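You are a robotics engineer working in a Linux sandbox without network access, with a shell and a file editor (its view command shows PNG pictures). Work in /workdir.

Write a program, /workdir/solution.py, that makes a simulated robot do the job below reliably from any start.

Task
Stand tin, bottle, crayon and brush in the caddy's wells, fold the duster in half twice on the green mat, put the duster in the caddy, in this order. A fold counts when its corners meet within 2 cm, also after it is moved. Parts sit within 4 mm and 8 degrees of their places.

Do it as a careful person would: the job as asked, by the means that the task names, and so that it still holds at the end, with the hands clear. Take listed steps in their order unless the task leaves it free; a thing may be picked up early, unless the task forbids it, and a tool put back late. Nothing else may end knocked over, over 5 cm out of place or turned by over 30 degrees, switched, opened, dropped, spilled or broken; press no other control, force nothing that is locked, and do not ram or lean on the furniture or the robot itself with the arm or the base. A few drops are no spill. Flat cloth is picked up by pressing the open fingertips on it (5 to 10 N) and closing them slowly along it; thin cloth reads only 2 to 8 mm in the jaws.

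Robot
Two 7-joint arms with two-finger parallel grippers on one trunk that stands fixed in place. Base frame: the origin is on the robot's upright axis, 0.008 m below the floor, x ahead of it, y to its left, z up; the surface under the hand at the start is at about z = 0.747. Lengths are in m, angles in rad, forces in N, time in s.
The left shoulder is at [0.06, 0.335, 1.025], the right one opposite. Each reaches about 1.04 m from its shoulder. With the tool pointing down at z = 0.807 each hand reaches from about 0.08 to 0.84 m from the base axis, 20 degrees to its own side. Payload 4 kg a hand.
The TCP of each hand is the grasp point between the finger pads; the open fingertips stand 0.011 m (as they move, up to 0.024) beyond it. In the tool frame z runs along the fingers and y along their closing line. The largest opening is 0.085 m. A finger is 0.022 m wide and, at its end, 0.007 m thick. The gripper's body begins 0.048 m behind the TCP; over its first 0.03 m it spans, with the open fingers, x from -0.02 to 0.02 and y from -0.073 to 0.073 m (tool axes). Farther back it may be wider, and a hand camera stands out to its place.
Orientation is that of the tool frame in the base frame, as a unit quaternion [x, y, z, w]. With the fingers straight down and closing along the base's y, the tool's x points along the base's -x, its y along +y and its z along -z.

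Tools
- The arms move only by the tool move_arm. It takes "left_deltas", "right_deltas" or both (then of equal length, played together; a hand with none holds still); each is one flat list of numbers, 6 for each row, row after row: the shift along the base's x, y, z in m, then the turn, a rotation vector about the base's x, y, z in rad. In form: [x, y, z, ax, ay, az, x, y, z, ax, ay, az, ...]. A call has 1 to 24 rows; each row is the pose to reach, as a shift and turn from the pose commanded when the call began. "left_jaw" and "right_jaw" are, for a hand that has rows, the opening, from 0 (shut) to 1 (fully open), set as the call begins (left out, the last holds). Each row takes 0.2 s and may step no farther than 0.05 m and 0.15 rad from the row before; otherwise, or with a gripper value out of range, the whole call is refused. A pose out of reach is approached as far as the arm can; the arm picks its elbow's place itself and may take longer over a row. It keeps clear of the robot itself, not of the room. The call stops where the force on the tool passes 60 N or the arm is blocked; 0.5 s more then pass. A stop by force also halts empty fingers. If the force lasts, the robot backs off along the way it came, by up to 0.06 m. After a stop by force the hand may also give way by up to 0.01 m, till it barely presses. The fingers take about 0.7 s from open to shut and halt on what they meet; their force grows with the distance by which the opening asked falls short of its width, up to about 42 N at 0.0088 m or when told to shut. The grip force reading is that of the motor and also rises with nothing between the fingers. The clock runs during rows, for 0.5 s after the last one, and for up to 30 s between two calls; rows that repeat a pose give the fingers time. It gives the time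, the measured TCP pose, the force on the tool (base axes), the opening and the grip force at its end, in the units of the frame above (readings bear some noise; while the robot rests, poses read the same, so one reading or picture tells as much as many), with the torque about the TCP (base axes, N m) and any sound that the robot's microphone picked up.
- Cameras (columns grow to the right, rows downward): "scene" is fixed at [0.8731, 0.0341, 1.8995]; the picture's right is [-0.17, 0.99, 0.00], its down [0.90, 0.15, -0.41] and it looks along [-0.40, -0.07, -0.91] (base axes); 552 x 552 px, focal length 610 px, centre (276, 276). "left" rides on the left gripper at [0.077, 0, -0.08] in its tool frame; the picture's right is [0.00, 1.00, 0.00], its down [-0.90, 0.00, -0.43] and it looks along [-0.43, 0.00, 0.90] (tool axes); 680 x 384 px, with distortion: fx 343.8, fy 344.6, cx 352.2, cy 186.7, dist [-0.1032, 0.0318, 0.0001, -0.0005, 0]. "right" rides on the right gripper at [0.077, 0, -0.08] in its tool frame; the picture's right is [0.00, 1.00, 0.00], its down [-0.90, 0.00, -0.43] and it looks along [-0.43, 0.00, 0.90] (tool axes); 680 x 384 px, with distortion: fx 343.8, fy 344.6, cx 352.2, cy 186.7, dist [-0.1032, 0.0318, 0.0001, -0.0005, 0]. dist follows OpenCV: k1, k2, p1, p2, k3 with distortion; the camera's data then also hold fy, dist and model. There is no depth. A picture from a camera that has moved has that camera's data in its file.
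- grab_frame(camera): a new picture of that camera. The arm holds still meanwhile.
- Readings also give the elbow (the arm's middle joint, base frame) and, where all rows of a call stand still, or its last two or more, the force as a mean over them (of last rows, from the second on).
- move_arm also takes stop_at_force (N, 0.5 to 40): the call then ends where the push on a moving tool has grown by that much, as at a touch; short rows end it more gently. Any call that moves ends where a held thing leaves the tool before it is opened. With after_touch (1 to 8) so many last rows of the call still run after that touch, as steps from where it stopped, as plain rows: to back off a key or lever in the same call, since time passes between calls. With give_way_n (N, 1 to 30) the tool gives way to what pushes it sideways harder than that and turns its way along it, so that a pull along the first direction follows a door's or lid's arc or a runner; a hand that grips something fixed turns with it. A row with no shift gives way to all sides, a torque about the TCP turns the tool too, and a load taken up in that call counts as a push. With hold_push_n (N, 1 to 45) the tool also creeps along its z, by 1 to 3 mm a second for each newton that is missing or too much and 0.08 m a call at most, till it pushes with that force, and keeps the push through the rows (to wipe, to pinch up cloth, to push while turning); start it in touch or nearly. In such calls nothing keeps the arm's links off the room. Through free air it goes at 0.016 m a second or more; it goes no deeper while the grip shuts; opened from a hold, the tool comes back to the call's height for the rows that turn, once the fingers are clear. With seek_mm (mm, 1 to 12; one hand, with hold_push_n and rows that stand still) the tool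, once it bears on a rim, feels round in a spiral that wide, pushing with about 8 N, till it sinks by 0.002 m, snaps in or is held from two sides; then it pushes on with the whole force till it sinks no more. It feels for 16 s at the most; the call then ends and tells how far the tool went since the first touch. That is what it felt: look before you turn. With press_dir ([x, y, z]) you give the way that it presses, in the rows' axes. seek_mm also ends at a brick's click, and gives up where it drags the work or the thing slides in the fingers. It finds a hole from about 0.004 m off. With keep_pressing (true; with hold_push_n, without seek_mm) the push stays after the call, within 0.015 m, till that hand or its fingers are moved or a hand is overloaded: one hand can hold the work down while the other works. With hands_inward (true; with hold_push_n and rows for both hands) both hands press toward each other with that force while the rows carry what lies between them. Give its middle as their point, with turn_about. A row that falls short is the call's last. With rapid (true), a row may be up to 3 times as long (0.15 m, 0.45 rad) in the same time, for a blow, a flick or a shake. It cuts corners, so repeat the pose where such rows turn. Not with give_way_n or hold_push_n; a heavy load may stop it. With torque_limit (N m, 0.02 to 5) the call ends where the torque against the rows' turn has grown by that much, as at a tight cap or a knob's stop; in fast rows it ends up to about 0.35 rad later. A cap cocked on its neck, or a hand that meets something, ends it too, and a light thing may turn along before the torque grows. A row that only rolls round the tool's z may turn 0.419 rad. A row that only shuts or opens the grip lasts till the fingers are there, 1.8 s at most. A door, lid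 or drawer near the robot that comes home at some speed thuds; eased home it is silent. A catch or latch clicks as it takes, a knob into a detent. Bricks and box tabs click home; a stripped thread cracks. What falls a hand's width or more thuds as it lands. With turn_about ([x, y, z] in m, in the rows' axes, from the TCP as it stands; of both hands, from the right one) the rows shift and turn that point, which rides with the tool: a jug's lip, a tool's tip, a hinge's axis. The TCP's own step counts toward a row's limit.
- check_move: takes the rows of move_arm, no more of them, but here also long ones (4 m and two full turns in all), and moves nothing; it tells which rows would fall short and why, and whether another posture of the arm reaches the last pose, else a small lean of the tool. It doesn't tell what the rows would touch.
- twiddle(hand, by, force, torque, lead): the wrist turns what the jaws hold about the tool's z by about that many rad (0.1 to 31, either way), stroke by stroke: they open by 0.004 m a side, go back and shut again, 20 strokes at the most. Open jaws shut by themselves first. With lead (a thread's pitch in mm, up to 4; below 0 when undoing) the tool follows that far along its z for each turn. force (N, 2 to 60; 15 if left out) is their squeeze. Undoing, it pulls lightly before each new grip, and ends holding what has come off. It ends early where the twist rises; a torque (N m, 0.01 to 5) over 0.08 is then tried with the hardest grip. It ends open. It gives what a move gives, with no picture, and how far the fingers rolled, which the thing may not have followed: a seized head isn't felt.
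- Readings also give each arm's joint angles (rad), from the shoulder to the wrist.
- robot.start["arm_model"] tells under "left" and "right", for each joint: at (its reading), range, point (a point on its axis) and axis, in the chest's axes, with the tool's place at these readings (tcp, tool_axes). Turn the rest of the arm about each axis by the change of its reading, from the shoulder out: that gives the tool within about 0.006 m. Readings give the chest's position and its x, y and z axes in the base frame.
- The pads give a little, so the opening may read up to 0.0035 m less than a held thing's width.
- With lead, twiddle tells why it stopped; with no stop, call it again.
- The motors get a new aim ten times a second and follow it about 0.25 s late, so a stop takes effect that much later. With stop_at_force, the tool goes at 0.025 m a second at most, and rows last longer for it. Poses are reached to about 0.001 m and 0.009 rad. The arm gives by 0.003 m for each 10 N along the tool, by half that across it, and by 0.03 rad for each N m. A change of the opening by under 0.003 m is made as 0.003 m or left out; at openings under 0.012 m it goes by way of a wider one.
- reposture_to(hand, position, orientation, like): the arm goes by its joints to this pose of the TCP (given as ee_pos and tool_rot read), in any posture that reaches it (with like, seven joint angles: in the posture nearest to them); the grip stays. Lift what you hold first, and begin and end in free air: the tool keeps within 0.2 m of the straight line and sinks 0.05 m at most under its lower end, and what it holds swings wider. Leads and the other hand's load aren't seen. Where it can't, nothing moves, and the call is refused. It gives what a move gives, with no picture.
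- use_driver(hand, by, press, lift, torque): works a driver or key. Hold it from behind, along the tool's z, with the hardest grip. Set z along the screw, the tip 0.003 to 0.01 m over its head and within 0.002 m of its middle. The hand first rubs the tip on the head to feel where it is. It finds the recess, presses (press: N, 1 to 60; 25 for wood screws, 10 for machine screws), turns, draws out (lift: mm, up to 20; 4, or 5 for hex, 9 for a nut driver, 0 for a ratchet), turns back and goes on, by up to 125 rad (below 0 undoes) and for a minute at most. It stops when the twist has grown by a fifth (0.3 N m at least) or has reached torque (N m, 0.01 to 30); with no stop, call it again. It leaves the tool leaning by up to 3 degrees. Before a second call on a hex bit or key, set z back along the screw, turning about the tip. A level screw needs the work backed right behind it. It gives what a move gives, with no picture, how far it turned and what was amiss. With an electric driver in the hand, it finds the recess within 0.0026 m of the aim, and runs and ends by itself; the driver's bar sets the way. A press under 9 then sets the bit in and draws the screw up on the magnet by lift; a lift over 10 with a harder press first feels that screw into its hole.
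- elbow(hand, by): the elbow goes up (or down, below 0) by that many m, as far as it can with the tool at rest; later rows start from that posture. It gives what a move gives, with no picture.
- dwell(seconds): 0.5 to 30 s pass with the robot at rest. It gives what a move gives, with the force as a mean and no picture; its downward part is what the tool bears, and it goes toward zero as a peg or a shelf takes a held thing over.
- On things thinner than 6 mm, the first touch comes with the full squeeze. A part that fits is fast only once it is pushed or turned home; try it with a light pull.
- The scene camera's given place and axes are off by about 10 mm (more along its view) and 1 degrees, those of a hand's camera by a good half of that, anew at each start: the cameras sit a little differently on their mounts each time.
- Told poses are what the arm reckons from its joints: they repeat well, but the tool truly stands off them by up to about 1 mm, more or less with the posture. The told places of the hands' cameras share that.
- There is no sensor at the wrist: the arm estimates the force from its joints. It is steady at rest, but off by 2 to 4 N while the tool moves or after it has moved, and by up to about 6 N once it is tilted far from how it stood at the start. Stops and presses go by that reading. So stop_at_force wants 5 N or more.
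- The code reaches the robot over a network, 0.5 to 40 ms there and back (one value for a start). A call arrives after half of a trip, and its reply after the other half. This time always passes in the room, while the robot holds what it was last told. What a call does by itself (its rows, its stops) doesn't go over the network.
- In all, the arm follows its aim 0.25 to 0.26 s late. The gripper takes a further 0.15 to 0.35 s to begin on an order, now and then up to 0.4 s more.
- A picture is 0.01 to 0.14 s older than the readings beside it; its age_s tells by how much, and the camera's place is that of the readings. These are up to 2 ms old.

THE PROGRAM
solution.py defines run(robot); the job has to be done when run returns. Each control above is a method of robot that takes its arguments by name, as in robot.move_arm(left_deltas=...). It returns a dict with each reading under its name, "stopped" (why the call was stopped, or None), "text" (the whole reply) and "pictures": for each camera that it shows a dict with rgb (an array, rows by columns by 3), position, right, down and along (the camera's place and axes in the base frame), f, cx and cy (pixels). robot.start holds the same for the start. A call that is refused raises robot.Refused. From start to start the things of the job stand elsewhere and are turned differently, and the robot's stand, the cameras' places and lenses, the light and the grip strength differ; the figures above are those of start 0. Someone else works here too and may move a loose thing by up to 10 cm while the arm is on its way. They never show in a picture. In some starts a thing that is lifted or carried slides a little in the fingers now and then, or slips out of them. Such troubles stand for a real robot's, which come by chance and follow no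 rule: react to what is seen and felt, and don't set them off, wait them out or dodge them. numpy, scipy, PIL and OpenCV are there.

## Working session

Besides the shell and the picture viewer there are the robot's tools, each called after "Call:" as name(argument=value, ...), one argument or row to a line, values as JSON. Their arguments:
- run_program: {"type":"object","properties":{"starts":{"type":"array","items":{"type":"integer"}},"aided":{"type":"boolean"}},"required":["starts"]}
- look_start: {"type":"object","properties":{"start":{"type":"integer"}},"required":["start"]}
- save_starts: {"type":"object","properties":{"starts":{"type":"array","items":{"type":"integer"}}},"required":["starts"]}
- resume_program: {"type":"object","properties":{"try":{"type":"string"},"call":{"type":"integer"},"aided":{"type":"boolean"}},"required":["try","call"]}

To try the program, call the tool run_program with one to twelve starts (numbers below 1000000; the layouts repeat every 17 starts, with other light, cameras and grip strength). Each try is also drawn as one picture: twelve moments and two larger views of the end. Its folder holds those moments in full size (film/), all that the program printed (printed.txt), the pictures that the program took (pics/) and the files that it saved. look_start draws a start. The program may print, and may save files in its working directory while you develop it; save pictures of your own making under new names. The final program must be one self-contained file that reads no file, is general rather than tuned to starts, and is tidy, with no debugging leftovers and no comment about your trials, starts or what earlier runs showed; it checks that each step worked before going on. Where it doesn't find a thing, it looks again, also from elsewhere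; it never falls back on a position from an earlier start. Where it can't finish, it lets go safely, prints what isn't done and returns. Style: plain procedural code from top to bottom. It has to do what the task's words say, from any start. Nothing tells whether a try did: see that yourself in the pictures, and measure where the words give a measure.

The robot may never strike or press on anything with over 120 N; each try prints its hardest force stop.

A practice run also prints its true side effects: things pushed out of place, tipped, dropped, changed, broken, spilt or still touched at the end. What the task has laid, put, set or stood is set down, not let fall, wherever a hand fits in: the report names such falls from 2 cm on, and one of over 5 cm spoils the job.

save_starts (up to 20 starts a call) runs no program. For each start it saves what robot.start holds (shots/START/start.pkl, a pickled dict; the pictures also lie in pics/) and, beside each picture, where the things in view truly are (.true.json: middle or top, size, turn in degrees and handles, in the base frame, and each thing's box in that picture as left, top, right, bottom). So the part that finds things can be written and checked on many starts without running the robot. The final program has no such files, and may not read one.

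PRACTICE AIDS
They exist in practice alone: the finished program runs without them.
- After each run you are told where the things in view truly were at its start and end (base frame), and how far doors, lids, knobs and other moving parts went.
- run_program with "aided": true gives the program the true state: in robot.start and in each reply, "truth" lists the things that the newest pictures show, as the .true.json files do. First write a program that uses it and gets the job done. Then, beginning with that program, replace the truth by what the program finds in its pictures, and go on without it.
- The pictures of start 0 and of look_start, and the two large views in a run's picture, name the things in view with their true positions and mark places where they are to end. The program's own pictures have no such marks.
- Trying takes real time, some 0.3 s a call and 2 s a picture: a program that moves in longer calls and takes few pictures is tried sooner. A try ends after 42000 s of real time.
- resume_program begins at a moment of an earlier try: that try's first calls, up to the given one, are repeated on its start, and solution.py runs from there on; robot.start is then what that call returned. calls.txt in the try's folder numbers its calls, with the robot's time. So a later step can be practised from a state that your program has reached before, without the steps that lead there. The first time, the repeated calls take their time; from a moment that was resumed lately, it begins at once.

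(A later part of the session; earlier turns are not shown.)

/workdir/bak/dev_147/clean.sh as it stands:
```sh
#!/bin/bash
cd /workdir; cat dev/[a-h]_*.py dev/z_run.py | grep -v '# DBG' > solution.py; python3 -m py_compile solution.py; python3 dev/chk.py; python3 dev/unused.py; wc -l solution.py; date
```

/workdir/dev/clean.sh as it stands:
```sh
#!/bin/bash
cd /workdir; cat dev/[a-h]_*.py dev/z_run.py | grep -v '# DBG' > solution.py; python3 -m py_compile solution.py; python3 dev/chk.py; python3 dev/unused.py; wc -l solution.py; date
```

View /workdir/dev/t.png

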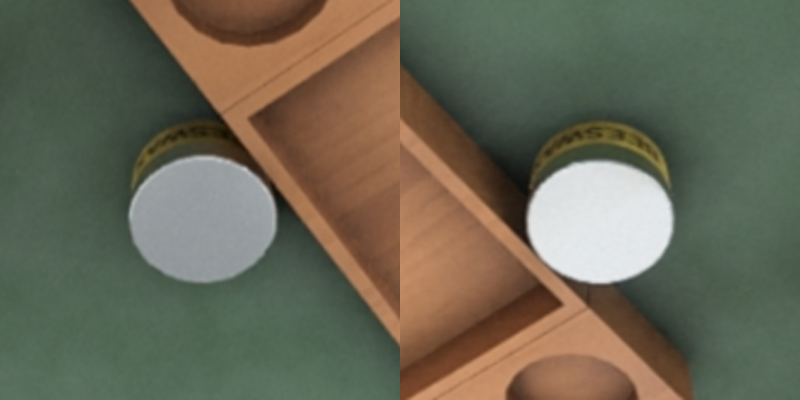

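Call:
run_program(
  starts=[312,313,314,315,316,317,318,319,320,321,322,323],
  aided=true,
)

```text
start 312: the program ran to its end; ended at 197 s after 115 calls; force stops 0; side effects: none; picture: runs/152_start312/film.png
truly, at the start (base frame, m): caddy middle [0.56, -0.394, 0.751], turned -94.0 degrees; wax tin middle [0.687, -0.182, 0.752], turned 175.0 degrees; oil bottle middle [0.567, -0.223, 0.777], turned -139.0 degrees; filler crayon middle [0.671, -0.087, 0.771], turned -92.0 degrees; buffing brush middle [0.472, -0.118, 0.754], turned -67.0 degrees; duster middle [0.602, 0.101, 0.759], its own corners [[0.708, 0.139, 0.74], [0.63, 0.099, 0.738], [0.484, 0.029, 0.738], [0.631, 0.167, 0.738]], 24% lying open; green mat top [0.725, -0.088, 0.738], turned 87.0 degrees; caddy top [0.527, -0.392, 0.743], turned 86.0 degrees; drawer pull middle [0.436, -0.62, 0.758], turned -93.0 degrees; short divider middle [0.637, -0.599, 0.753], turned -93.0 degrees; long divider middle [0.51, -0.649, 0.753], turned -93.0 degrees; short divider middle [0.635, -0.641, 0.753], turned -93.0 degrees; drawer pull middle [0.433, -0.68, 0.758], turned -93.0 degrees; drawer side middle [0.633, -0.684, 0.766], turned -93.0 degrees
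truly, at the end (base frame, m): caddy middle [0.56, -0.394, 0.751], turned -94.0 degrees; wax tin middle [0.679, -0.322, 0.764], turned 160.0 degrees; oil bottle middle [0.676, -0.384, 0.789], turned -107.0 degrees; filler crayon middle [0.671, -0.437, 0.783], turned -168.0 degrees; buffing brush middle [0.667, -0.491, 0.766], turned 176.0 degrees; duster middle [0.602, 0.101, 0.759], its own corners [[0.708, 0.139, 0.74], [0.63, 0.099, 0.738], [0.484, 0.029, 0.738], [0.631, 0.167, 0.738]], 24% lying open; green mat top [0.725, -0.088, 0.738], turned 87.0 degrees; caddy top [0.527, -0.392, 0.743], turned 86.0 degrees; cherry insert middle [0.465, 0.558, 0.775], turned -93.0 degrees; drawer pull middle [0.436, -0.62, 0.758], turned -93.0 degrees; drawer pull middle [0.433, -0.68, 0.758], turned -93.0 degrees; cherry insert middle [0.515, 0.555, 0.775], turned -93.0 degrees; long divider middle [0.51, -0.649, 0.753], turned -93.0 degrees; cherry insert middle [0.565, 0.553, 0.775], turned -93.0 degrees; scrap tray middle [0.532, 0.412, 0.749], turned -93.0 degrees; cherry insert middle [0.615, 0.551, 0.775], turned -93.0 degrees

start 313: the program ran to its end; ended at 202 s after 114 calls; force stops 0; side effects: none; picture: runs/152_start313/film.png
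truly, at the start (base frame, m): caddy middle [0.574, -0.454, 0.758], turned -110.0 degrees; wax tin middle [0.596, -0.234, 0.76], turned -120.0 degrees; oil bottle middle [0.516, -0.048, 0.785], turned 117.0 degrees; filler crayon middle [0.448, -0.14, 0.778], turned -85.0 degrees; buffing brush middle [0.693, -0.225, 0.762], turned -62.0 degrees; duster middle [0.603, 0.074, 0.765], its own corners [[0.723, 0.096, 0.746], [0.628, 0.071, 0.746], [0.505, -0.026, 0.746], [0.583, 0.154, 0.746]], 25% lying open; green mat top [0.654, -0.172, 0.745], turned 77.0 degrees; caddy top [0.543, -0.442, 0.75], turned 70.0 degrees; short divider middle [0.478, -0.66, 0.761], turned -103.0 degrees; short divider middle [0.469, -0.701, 0.761], turned -103.0 degrees; drawer side middle [0.459, -0.743, 0.773], turned -103.0 degrees; long divider middle [0.344, -0.687, 0.761], turned -103.0 degrees; drawer side middle [0.449, -0.787, 0.773], turned -103.0 degrees
truly, at the end (base frame, m): caddy middle [0.574, -0.454, 0.758], turned -110.0 degrees; wax tin middle [0.708, -0.418, 0.772], turned -136.0 degrees; oil bottle middle [0.688, -0.476, 0.797], turned 113.0 degrees; filler crayon middle [0.67, -0.524, 0.79], turned -76.0 degrees; buffing brush middle [0.651, -0.577, 0.774], turned 160.0 degrees; duster middle [0.603, 0.074, 0.765], its own corners [[0.723, 0.096, 0.746], [0.628, 0.071, 0.746], [0.505, -0.026, 0.746], [0.583, 0.154, 0.746]], 25% lying open; green mat top [0.654, -0.172, 0.745], turned 77.0 degrees; caddy top [0.543, -0.442, 0.75], turned 70.0 degrees; drawer pull middle [0.276, -0.646, 0.766], turned -103.0 degrees; drawer pull middle [0.263, -0.705, 0.766], turned -103.0 degrees; long divider middle [0.344, -0.687, 0.761], turned -103.0 degrees; short divider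 middle [0.478, -0.66, 0.761], turned -103.0 degrees; short divider middle [0.469, -0.701, 0.761], turned -103.0 degrees; drawer side middle [0.459, -0.743, 0.773], turned -103.0 degrees; drawer side middle [0.449, -0.787, 0.773], turned -103.0 degrees

start 314: the program ran to its end; ended at 225 s after 135 calls; force stops 0; side effects: none; picture: runs/152_start314/film.png
truly, at the start (base frame, m): caddy middle [0.536, -0.235, 0.75], turned -89.0 degrees; wax tin middle [0.401, -0.064, 0.752], turned -117.0 degrees; oil bottle middle [0.626, -0.057, 0.777], turned -116.0 degrees; filler crayon middle [0.646, 0.094, 0.77], turned -62.0 degrees; buffing brush middle [0.727, -0.075, 0.754], turned 85.0 degrees; duster middle [0.57, 0.241, 0.756], its own corners [[0.655, 0.319, 0.738], [0.579, 0.268, 0.738], [0.515, 0.105, 0.738], [0.53, 0.306, 0.738]], 26% lying open; green mat top [0.682, 0.086, 0.737], turned 93.0 degrees; caddy top [0.503, -0.235, 0.742], turned 91.0 degrees; drawer pull middle [0.442, -0.471, 0.758], turned -87.0 degrees; short divider middle [0.641, -0.432, 0.753], turned -87.0 degrees; long divider middle [0.518, -0.492, 0.753], turned -87.0 degrees; short divider middle [0.643, -0.474, 0.753], turned -87.0 degrees; drawer pull middle [0.445, -0.531, 0.758], turned -87.0 degrees; drawer side middle [0.645, -0.516, 0.765], turned -87.0 degrees
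truly, at the end (base frame, m): caddy middle [0.536, -0.235, 0.75], turned -89.0 degrees; wax tin middle [0.649, -0.152, 0.764], turned -140.0 degrees; oil bottle middle [0.65, -0.213, 0.789], turned -91.0 degrees; filler crayon middle [0.651, -0.267, 0.782], turned -36.0 degrees; buffing brush middle [0.652, -0.324, 0.766], turned -179.0 degrees; duster middle [0.57, 0.241, 0.756], its own corners [[0.655, 0.319, 0.738], [0.579, 0.268, 0.738], [0.515, 0.105, 0.738], [0.53, 0.306, 0.738]], 26% lying open; green mat top [0.682, 0.086, 0.737], turned 93.0 degrees; caddy top [0.503, -0.235, 0.742], turned 91.0 degrees; drawer pull middle [0.442, -0.471, 0.758], turned -87.0 degrees; scrap tray middle [0.445, 0.566, 0.748], turned -87.0 degrees; drawer end middle [0.434, -0.741, 0.765], turned -87.0 degrees; long divider middle [0.518, -0.492, 0.753], turned -87.0 degrees

start 315: the program ran to its end; ended at 217 s after 128 calls; force stops 0; side effects: none; picture: runs/152_start315/film.png
truly, at the start (base frame, m): caddy middle [0.65, -0.247, 0.762], turned -83.0 degrees; wax tin middle [0.73, 0.034, 0.763], turned 69.0 degrees; oil bottle middle [0.419, -0.089, 0.788], turned -35.0 degrees; filler crayon middle [0.628, -0.038, 0.782], turned 32.0 degrees; buffing brush middle [0.438, 0.008, 0.765], turned 139.0 degrees; duster middle [0.494, 0.223, 0.764], its own corners [[0.59, 0.293, 0.749], [0.486, 0.231, 0.749], [0.417, 0.109, 0.749], [0.555, 0.178, 0.749]], 26% lying open; green mat top [0.693, 0.015, 0.749], turned 104.0 degrees; caddy top [0.618, -0.251, 0.754], turned 97.0 degrees; scrap tray middle [0.362, 0.435, 0.76], turned -76.0 degrees
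truly, at the end (base frame, m): caddy middle [0.65, -0.247, 0.762], turned -83.0 degrees; wax tin middle [0.755, -0.153, 0.775], turned 51.0 degrees; oil bottle middle [0.762, -0.215, 0.8], turned -103.0 degrees; filler crayon middle [0.768, -0.266, 0.794], turned 75.0 degrees; buffing brush middle [0.776, -0.322, 0.777], turned -172.0 degrees; duster middle [0.494, 0.223, 0.764], its own corners [[0.59, 0.293, 0.749], [0.486, 0.231, 0.749], [0.417, 0.109, 0.749], [0.555, 0.178, 0.749]], 26% lying open; green mat top [0.693, 0.015, 0.749], turned 104.0 degrees; caddy top [0.618, -0.251, 0.754], turned 97.0 degrees; cherry insert middle [0.256, 0.556, 0.786], turned -76.0 degrees; scrap tray middle [0.362, 0.435, 0.76], turned -76.0 degrees

start 316: the program ran to its end; ended at 262 s after 156 calls; force stops 0; side effects: none; picture: runs/152_start316/film.png
truly, at the start (base frame, m): caddy middle [0.585, -0.165, 0.747], turned -83.0 degrees; wax tin middle [0.332, 0.008, 0.749], turned -15.0 degrees; oil bottle middle [0.459, 0.056, 0.774], turned -118.0 degrees; filler crayon middle [0.383, -0.185, 0.767], turned -121.0 degrees; buffing brush middle [0.551, 0.037, 0.751], turned -135.0 degrees; duster middle [0.505, 0.291, 0.753], its own corners [[0.625, 0.296, 0.736], [0.527, 0.296, 0.735], [0.404, 0.207, 0.735], [0.499, 0.366, 0.735]], 24% lying open; green mat top [0.661, 0.054, 0.734], turned 92.0 degrees; caddy top [0.552, -0.169, 0.739], turned 97.0 degrees; scrap tray middle [0.427, 0.535, 0.745], turned -88.0 degrees; shelf unit middle [0.586, 0.677, 0.782], turned -88.0 degrees; drawer pull middle [0.419, -0.501, 0.755], turned -88.0 degrees
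truly, at the end (base frame, m): caddy middle [0.59, -0.224, 0.747], turned -87.0 degrees; wax tin middle [0.7, -0.138, 0.761], turned -50.0 degrees; oil bottle middle [0.703, -0.199, 0.786], turned -113.0 degrees; filler crayon middle [0.706, -0.251, 0.779], turned -91.0 degrees; buffing brush middle [0.709, -0.307, 0.763], turned -177.0 degrees; duster middle [0.505, 0.291, 0.753], its own corners [[0.625, 0.296, 0.736], [0.527, 0.296, 0.735], [0.404, 0.207, 0.735], [0.499, 0.366, 0.735]], 24% lying open; green mat top [0.661, 0.054, 0.734], turned 92.0 degrees; caddy top [0.557, -0.226, 0.739], turned 93.0 degrees; drawer pull middle [0.421, -0.561, 0.755], turned -88.0 degrees; drawer pull middle [0.419, -0.501, 0.755], turned -88.0 degrees; scrap tray middle [0.427, 0.535, 0.745], turned -88.0 degrees; long divider middle [0.495, -0.523, 0.75], turned -88.0 degrees; drawer end middle [0.408, -0.772, 0.762], turned -88.0 degrees; short divider middle [0.619, -0.505, 0.75], turned -88.0 degrees; short divider middle [0.617, -0.463, 0.75], turned -88.0 degrees

start 317: the program ran to its end; ended at 201 s after 114 calls; force stops 0; side effects: none; picture: runs/152_start317/film.png
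truly, at the start (base frame, m): caddy middle [0.739, -0.237, 0.753], turned -71.0 degrees; wax tin middle [0.421, 0.064, 0.755], turned 0.0 degrees; oil bottle middle [0.43, -0.052, 0.78], turned 67.0 degrees; filler crayon middle [0.477, -0.168, 0.773], turned 15.0 degrees; buffing brush middle [0.591, -0.015, 0.757], turned 123.0 degrees; duster middle [0.468, 0.251, 0.76], its own corners [[0.587, 0.304, 0.743], [0.49, 0.256, 0.741], [0.387, 0.123, 0.741], [0.452, 0.325, 0.741]], 28% lying open; green mat top [0.702, 0.046, 0.74], turned 99.0 degrees; caddy top [0.708, -0.247, 0.745], turned 109.0 degrees; drawer pull middle [0.528, -0.534, 0.761], turned -81.0 degrees; short divider middle [0.72, -0.473, 0.756], turned -81.0 degrees; long divider middle [0.606, -0.547, 0.756], turned -81.0 degrees
truly, at the end (base frame, m): caddy middle [0.739, -0.237, 0.753], turned -71.0 degrees; wax tin middle [0.823, -0.124, 0.767], turned -28.0 degrees; oil bottle middle [0.843, -0.184, 0.792], turned 58.0 degrees; filler crayon middle [0.858, -0.233, 0.785], turned 127.0 degrees; buffing brush middle [0.877, -0.286, 0.769], turned -162.0 degrees; duster middle [0.468, 0.251, 0.76], its own corners [[0.587, 0.304, 0.743], [0.49, 0.256, 0.741], [0.387, 0.123, 0.741], [0.452, 0.325, 0.741]], 28% lying open; green mat top [0.702, 0.046, 0.74], turned 99.0 degrees; caddy top [0.708, -0.247, 0.745], turned 109.0 degrees; scrap tray middle [0.411, 0.495, 0.751], turned -81.0 degrees; drawer pull middle [0.528, -0.534, 0.761], turned -81.0 degrees; drawer pull middle [0.537, -0.594, 0.761], turned -81.0 degrees; shelf unit middle [0.552, 0.655, 0.788], turned -81.0 degrees; long divider middle [0.606, -0.547, 0.756], turned -81.0 degrees

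start 318: the program ran to its end; ended at 196 s after 112 calls; force stops 0; side effects: none; picture: runs/152_start318/film.png
truly, at the start (base frame, m): caddy middle [0.495, -0.105, 0.755], turned -176.0 degrees; wax tin middle [0.352, 0.119, 0.757], turned 85.0 degrees; oil bottle middle [0.624, 0.196, 0.782], turned 50.0 degrees; filler crayon middle [0.407, 0.155, 0.775], turned 40.0 degrees; buffing brush middle [0.576, 0.114, 0.759], turned -164.0 degrees; duster middle [0.473, 0.398, 0.764], its own corners [[0.573, 0.458, 0.743], [0.492, 0.406, 0.743], [0.38, 0.27, 0.743], [0.473, 0.454, 0.743]], 27% lying open; green mat top [0.607, 0.163, 0.742], turned 98.0 degrees; caddy top [0.493, -0.072, 0.747], turned 4.0 degrees; scrap tray middle [0.323, 0.616, 0.753], turned -82.0 degrees; short divider middle [0.619, -0.356, 0.758], turned -82.0 degrees; shelf unit middle [0.466, 0.773, 0.79], turned -82.0 degrees; short divider middle [0.625, -0.398, 0.758], turned -82.0 degrees; drawer pull middle [0.425, -0.415, 0.763], turned -82.0 degrees; long divider middle [0.503, -0.429, 0.758], turned -82.0 degrees; drawer side middle [0.631, -0.44, 0.771], turned -82.0 degrees
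truly, at the end (base frame, m): caddy middle [0.495, -0.105, 0.755], turned -176.0 degrees; wax tin middle [0.584, -0.213, 0.769], turned 33.0 degrees; oil bottle middle [0.523, -0.217, 0.794], turned -6.0 degrees; filler crayon middle [0.471, -0.222, 0.787], turned 2.0 degrees; buffing brush middle [0.415, -0.226, 0.771], turned 95.0 degrees; duster middle [0.473, 0.398, 0.764], its own corners [[0.573, 0.458, 0.743], [0.492, 0.406, 0.743], [0.38, 0.27, 0.743], [0.473, 0.454, 0.743]], 27% lying open; green mat top [0.607, 0.163, 0.742], turned 98.0 degrees; caddy top [0.493, -0.072, 0.747], turned 4.0 degrees; scrap tray middle [0.323, 0.616, 0.753], turned -82.0 degrees; cherry insert middle [0.279, 0.754, 0.78], turned -82.0 degrees; drawer pull middle [0.425, -0.415, 0.763], turned -82.0 degrees; cherry insert middle [0.378, 0.768, 0.78], turned -82.0 degrees; shelf unit middle [0.466, 0.773, 0.79], turned -82.0 degrees; long divider middle [0.503, -0.429, 0.758], turned -82.0 degrees

start 319: the program ran to its end; ended at 195 s after 112 calls; force stops 0; side effects: none; picture: runs/152_start319/film.png
truly, at the start (base frame, m): caddy middle [0.512, -0.404, 0.747], turned 75.0 degrees; wax tin middle [0.469, -0.027, 0.749], turned 107.0 degrees; oil bottle middle [0.656, -0.132, 0.774], turned 0.0 degrees; filler crayon middle [0.644, -0.203, 0.767], turned -68.0 degrees; buffing brush middle [0.393, -0.205, 0.751], turned 74.0 degrees; duster middle [0.546, 0.145, 0.755], its own corners [[0.671, 0.151, 0.737], [0.571, 0.143, 0.735], [0.419, 0.109, 0.735], [0.585, 0.189, 0.74]], 24% lying open; green mat top [0.669, -0.101, 0.734], turned 90.0 degrees; caddy top [0.544, -0.413, 0.739], turned -105.0 degrees; short divider middle [0.6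, -0.615, 0.75], turned -90.0 degrees; drawer pull middle [0.399, -0.644, 0.755], turned -90.0 degrees; long divider middle [0.474, -0.669, 0.75], turned -90.0 degrees; short divider middle [0.599, -0.657, 0.75], turned -90.0 degrees; drawer side middle [0.599, -0.7, 0.762], turned -90.0 degrees; drawer pull middle [0.399, -0.704, 0.755], turned -90.0 degrees
truly, at the end (base frame, m): caddy middle [0.512, -0.404, 0.747], turned 75.0 degrees; wax tin middle [0.381, -0.451, 0.761], turned 60.0 degrees; oil bottle middle [0.398, -0.391, 0.786], turned 2.0 degrees; filler crayon middle [0.411, -0.341, 0.779], turned -39.0 degrees; buffing brush middle [0.426, -0.288, 0.763], turned 164.0 degrees; duster middle [0.546, 0.145, 0.755], its own corners [[0.671, 0.151, 0.737], [0.571, 0.143, 0.735], [0.419, 0.109, 0.735], [0.585, 0.189, 0.74]], 24% lying open; green mat top [0.669, -0.101, 0.734], turned 90.0 degrees; caddy top [0.544, -0.413, 0.739], turned -105.0 degrees; drawer pull middle [0.399, -0.644, 0.755], turned -90.0 degrees; drawer pull middle [0.399, -0.704, 0.755], turned -90.0 degrees; long divider middle [0.474, -0.669, 0.75], turned -90.0 degrees; scrap tray middle [0.458, 0.391, 0.745], turned -90.0 degrees; short divider middle [0.6, -0.615, 0.75], turned -90.0 degrees; short divider middle [0.599, -0.657, 0.75], turned -90.0 degrees; drawer side middle [0.599, -0.7, 0.762], turned -90.0 degrees

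start 320: the program ran to its end; ended at 201 s after 119 calls; force stops 0; side effects: none; picture: runs/152_start320/film.png
truly, at the start (base frame, m): caddy middle [0.692, -0.29, 0.756], turned -11.0 degrees; wax tin middle [0.488, -0.149, 0.757], turned -149.0 degrees; oil bottle middle [0.649, -0.07, 0.783], turned -156.0 degrees; filler crayon middle [0.474, 0.109, 0.777], turned 91.0 degrees; buffing brush middle [0.451, 0.057, 0.759], turned -105.0 degrees; duster middle [0.573, 0.192, 0.763], its own corners [[0.699, 0.209, 0.745], [0.6, 0.187, 0.743], [0.451, 0.108, 0.744], [0.581, 0.237, 0.781]], 19% lying open; green mat top [0.655, 0.008, 0.743], turned 87.0 degrees; caddy top [0.686, -0.322, 0.748], turned 169.0 degrees; short divider middle [0.561, -0.503, 0.759], turned -93.0 degrees; short divider middle [0.558, -0.545, 0.759], turned -93.0 degrees; long divider middle [0.433, -0.551, 0.759], turned -93.0 degrees; drawer side middle [0.556, -0.588, 0.771], turned -93.0 degrees
truly, at the end (base frame, m): caddy middle [0.692, -0.29, 0.756], turned -11.0 degrees; wax tin middle [0.636, -0.163, 0.77], turned -159.0 degrees; oil bottle middle [0.696, -0.175, 0.795], turned -167.0 degrees; filler crayon middle [0.748, -0.184, 0.788], turned 5.0 degrees; buffing brush middle [0.803, -0.195, 0.771], turned -100.0 degrees; duster middle [0.573, 0.192, 0.763], its own corners [[0.699, 0.209, 0.745], [0.6, 0.187, 0.743], [0.456, 0.102, 0.744], [0.581, 0.237, 0.781]], 19% lying open; green mat top [0.655, 0.008, 0.743], turned 87.0 degrees; caddy top [0.686, -0.322, 0.748], turned 169.0 degrees; drawer pull middle [0.356, -0.581, 0.764], turned -93.0 degrees; drawer pull middle [0.359, -0.522, 0.764], turned -93.0 degrees; cherry insert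 middle [0.403, 0.656, 0.78], turned -93.0 degrees; long divider middle [0.433, -0.551, 0.759], turned -93.0 degrees; cherry insert middle [0.453, 0.653, 0.78], turned -93.0 degrees; cherry insert middle [0.503, 0.65, 0.78], turned -93.0 degrees; scrap tray middle [0.468, 0.509, 0.754], turned -93.0 degrees; drawer end middle [0.323, -0.79, 0.771], turned -93.0 degrees

start 321: the program ran to its end; ended at 198 s after 112 calls; force stops 0; side effects: none; picture: runs/152_start321/film.png
truly, at the start (base frame, m): caddy middle [0.529, -0.422, 0.755], turned -89.0 degrees; wax tin middle [0.427, -0.189, 0.757], turned -100.0 degrees; oil bottle middle [0.419, -0.064, 0.782], turned -96.0 degrees; filler crayon middle [0.716, -0.242, 0.775], turned 93.0 degrees; buffing brush middle [0.612, -0.231, 0.759], turned -18.0 degrees; duster middle [0.596, 0.168, 0.76], its own corners [[0.713, 0.137, 0.743], [0.615, 0.157, 0.743], [0.447, 0.153, 0.743], [0.62, 0.241, 0.743]], 27% lying open; green mat top [0.687, -0.132, 0.742], turned 83.0 degrees; caddy top [0.496, -0.423, 0.747], turned 91.0 degrees; short divider middle [0.557, -0.634, 0.758], turned -97.0 degrees; drawer pull middle [0.355, -0.638, 0.763], turned -97.0 degrees; long divider middle [0.426, -0.673, 0.758], turned -97.0 degrees; short divider middle [0.551, -0.676, 0.758], turned -97.0 degrees; drawer side middle [0.546, -0.719, 0.77], turned -97.0 degrees; drawer pull middle [0.347, -0.698, 0.763], turned -97.0 degrees
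truly, at the end (base frame, m): caddy middle [0.529, -0.422, 0.755], turned -89.0 degrees; wax tin middle [0.642, -0.34, 0.769], turned -113.0 degrees; oil bottle middle [0.644, -0.402, 0.794], turned 178.0 degrees; filler crayon middle [0.644, -0.455, 0.787], turned 21.0 degrees; buffing brush middle [0.645, -0.509, 0.771], turned -178.0 degrees; duster middle [0.596, 0.168, 0.76], its own corners [[0.713, 0.137, 0.743], [0.615, 0.157, 0.743], [0.447, 0.153, 0.743], [0.62, 0.241, 0.743]], 27% lying open; green mat top [0.687, -0.132, 0.742], turned 83.0 degrees; caddy top [0.496, -0.423, 0.747], turned 91.0 degrees; drawer pull middle [0.355, -0.638, 0.763], turned -97.0 degrees; drawer pull middle [0.347, -0.698, 0.763], turned -97.0 degrees; long divider middle [0.426, -0.673, 0.758], turned -97.0 degrees; short divider middle [0.557, -0.634, 0.758], turned -97.0 degrees; short divider middle [0.551, -0.676, 0.758], turned -97.0 degrees; drawer side middle [0.546, -0.719, 0.77], turned -97.0 degrees; drawer side middle [0.54, -0.763, 0.77], turned -97.0 degrees; scrap tray middle [0.537, 0.382, 0.753], turned -97.0 degrees

start 322: the program ran to its end; ended at 217 s after 124 calls; force stops 0; side effects: none; picture: runs/152_start322/film.png
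truly, at the start (base frame, m): caddy middle [0.448, -0.195, 0.752], turned -89.0 degrees; wax tin middle [0.307, -0.003, 0.753], turned 177.0 degrees; oil bottle middle [0.591, 0.029, 0.778], turned -64.0 degrees; filler crayon middle [0.288, 0.205, 0.772], turned -57.0 degrees; buffing brush middle [0.352, 0.071, 0.755], turned 112.0 degrees; duster middle [0.457, 0.343, 0.76], its own corners [[0.583, 0.358, 0.743], [0.483, 0.352, 0.739], [0.397, 0.232, 0.739], [0.466, 0.396, 0.767]], 24% lying open; green mat top [0.581, 0.129, 0.739], turned 94.0 degrees; caddy top [0.415, -0.196, 0.744], turned 91.0 degrees; short divider middle [0.549, -0.389, 0.754], turned -86.0 degrees; short divider middle [0.551, -0.431, 0.754], turned -86.0 degrees; scrap tray middle [0.336, 0.604, 0.75], turned -86.0 degrees; drawer side middle [0.554, -0.474, 0.767], turned -86.0 degrees
truly, at the end (base frame, m): caddy middle [0.448, -0.195, 0.752], turned -89.0 degrees; wax tin middle [0.56, -0.112, 0.765], turned 151.0 degrees; oil bottle middle [0.562, -0.174, 0.79], turned -46.0 degrees; filler crayon middle [0.563, -0.225, 0.784], turned -53.0 degrees; buffing brush middle [0.563, -0.283, 0.767], turned -179.0 degrees; duster middle [0.457, 0.343, 0.76], its own corners [[0.583, 0.358, 0.743], [0.483, 0.352, 0.739], [0.397, 0.232, 0.739], [0.466, 0.396, 0.767]], 24% lying open; green mat top [0.581, 0.129, 0.739], turned 94.0 degrees; caddy top [0.415, -0.196, 0.744], turned 91.0 degrees; drawer pull middle [0.355, -0.492, 0.76], turned -86.0 degrees; scrap tray middle [0.336, 0.604, 0.75], turned -86.0 degrees; drawer end middle [0.347, -0.703, 0.767], turned -86.0 degrees; drawer pull middle [0.351, -0.432, 0.76], turned -86.0 degrees; cherry insert middle [0.304, 0.746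, 0.776], turned -86.0 degrees; cherry insert middle [0.353, 0.749, 0.776], turned -86.0 degrees; drawer face middle [0.411, -0.698, 0.764], turned -86.0 degrees; long divider middle [0.427, -0.452, 0.754], turned -86.0 degrees

start 323: the program ran to its end; ended at 195 s after 114 calls; force stops 0; side effects: none; picture: runs/152_start323/film.png
truly, at the start (base frame, m): caddy middle [0.52, -0.303, 0.746], turned -90.0 degrees; wax tin middle [0.63, -0.096, 0.747], turned 56.0 degrees; oil bottle middle [0.489, 0.094, 0.772], turned 161.0 degrees; filler crayon middle [0.357, -0.073, 0.766], turned -85.0 degrees; buffing brush middle [0.454, -0.053, 0.749], turned -118.0 degrees; duster middle [0.513, 0.213, 0.749], its own corners [[0.633, 0.247, 0.735], [0.535, 0.224, 0.733], [0.391, 0.116, 0.733], [0.512, 0.274, 0.733]], 25% lying open; green mat top [0.649, -0.023, 0.733], turned 89.0 degrees; caddy top [0.487, -0.303, 0.738], turned 90.0 degrees; short divider middle [0.572, -0.536, 0.748], turned -91.0 degrees; drawer pull middle [0.371, -0.562, 0.753], turned -91.0 degrees; short divider middle [0.571, -0.578, 0.748], turned -91.0 degrees; long divider middle [0.445, -0.588, 0.748], turned -91.0 degrees
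truly, at the end (base frame, m): caddy middle [0.52, -0.303, 0.746], turned -90.0 degrees; wax tin middle [0.634, -0.222, 0.759], turned 40.0 degrees; oil bottle middle [0.635, -0.284, 0.784], turned 164.0 degrees; filler crayon middle [0.634, -0.337, 0.778], turned 173.0 degrees; buffing brush middle [0.635, -0.392, 0.761], turned -180.0 degrees; duster middle [0.513, 0.213, 0.749], its own corners [[0.633, 0.247, 0.735], [0.535, 0.224, 0.733], [0.391, 0.116, 0.733], [0.512, 0.274, 0.733]], 25% lying open; green mat top [0.649, -0.023, 0.733], turned 89.0 degrees; caddy top [0.487, -0.303, 0.738], turned 90.0 degrees; drawer pull middle [0.371, -0.562, 0.753], turned -91.0 degrees; drawer pull middle [0.37, -0.622, 0.753], turned -91.0 degrees; long divider middle [0.445, -0.588, 0.748], turned -91.0 degrees; scrap tray middle [0.447, 0.472, 0.744], turned -91.0 degrees; drawer end middle [0.343, -0.831, 0.761], turned -91.0 degrees; drawer side middle [0.57, -0.621, 0.761], turned -91.0 degrees; short divider middle [0.571, -0.578, 0.748], turned -91.0 degrees; short divider middle [0.572, -0.536, 0.748], turned -91.0 degrees
```

```bash
cd /workdir; grep -c STOOD runs/152_*/log.txt | cut -d: -f2 | tr '\n' ' '; dev/clean.sh; cp solution.py bak/solution_153.py; rm -rf bak/dev_153; cp -r dev bak/dev_153; grep -nE "print\(|open\(|pickle|truth|import |DBG|'[a-z]+'\]|\bsay\(|\btr\(|peek|snap\(" solution.py; echo; grep -n "#" solution.py | grep -v -- "-----" | cut -c1-170; awk 'length>140' solution.py | wc -l; python3 -m pyflakes solution.py 2>&1 | head; grep -niE "trial|start [0-9]|earlier run|tried" solution.py
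```

```text
1 1 1 1 1 1 1 1 1 1 1 1 longest line 140 over 150: 0
2117 solution.py
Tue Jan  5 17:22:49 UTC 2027
4:import cv2
5:import numpy as np
6:from scipy import ndimage
7:from scipy.optimize import least_squares
8:from scipy.spatial.transform import Rotation
2112:        print("Stopped:", trouble)
2117:        print("Not done:", step)

10:# The robot.
18:# The mat, and the strip of bare bench between it and the bench's near edge.
23:# The caddy, in its own frame: a tray for the duster and a row of wells beside it.
29:# The duster, and how it is handled.
31:ONE_LAYER, TWO_LAYERS, FOUR_LAYERS = 0.0005, 0.0012, 0.0025  # the least that the shut jaws read on it
32:PINCH = 0.034  # the opening from which a ridge is pinched up
33:OVERHANG = 0.029  # how far its corners hang over the bench's edge when they are taken there
34:SCOOP, STOOP, LEVEL = 0.75, 0.9, 1.55  # the tool's lean to get under a hem, to hang one, and to reach across
35:HANG, HANGING_YAWS = 0.66, (-1.75, -1.12, -0.5, 0.12, 0.75)  # how high it is hung, and how it is turned to be seen
37:PATIENCE = 6000  # the time on the robot's clock, in s, after which it is not spread again
39:# well: its place along the caddy's row; rim: that well's outline; core: half the rectangle that the
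40:# profile is swept round; profile: (height, radius, colour of the band that begins there), from the foot up.
53:# The robot, its last readings and what has been learnt about the bench in this run.
0
python3.13: No module named pyflakes
```

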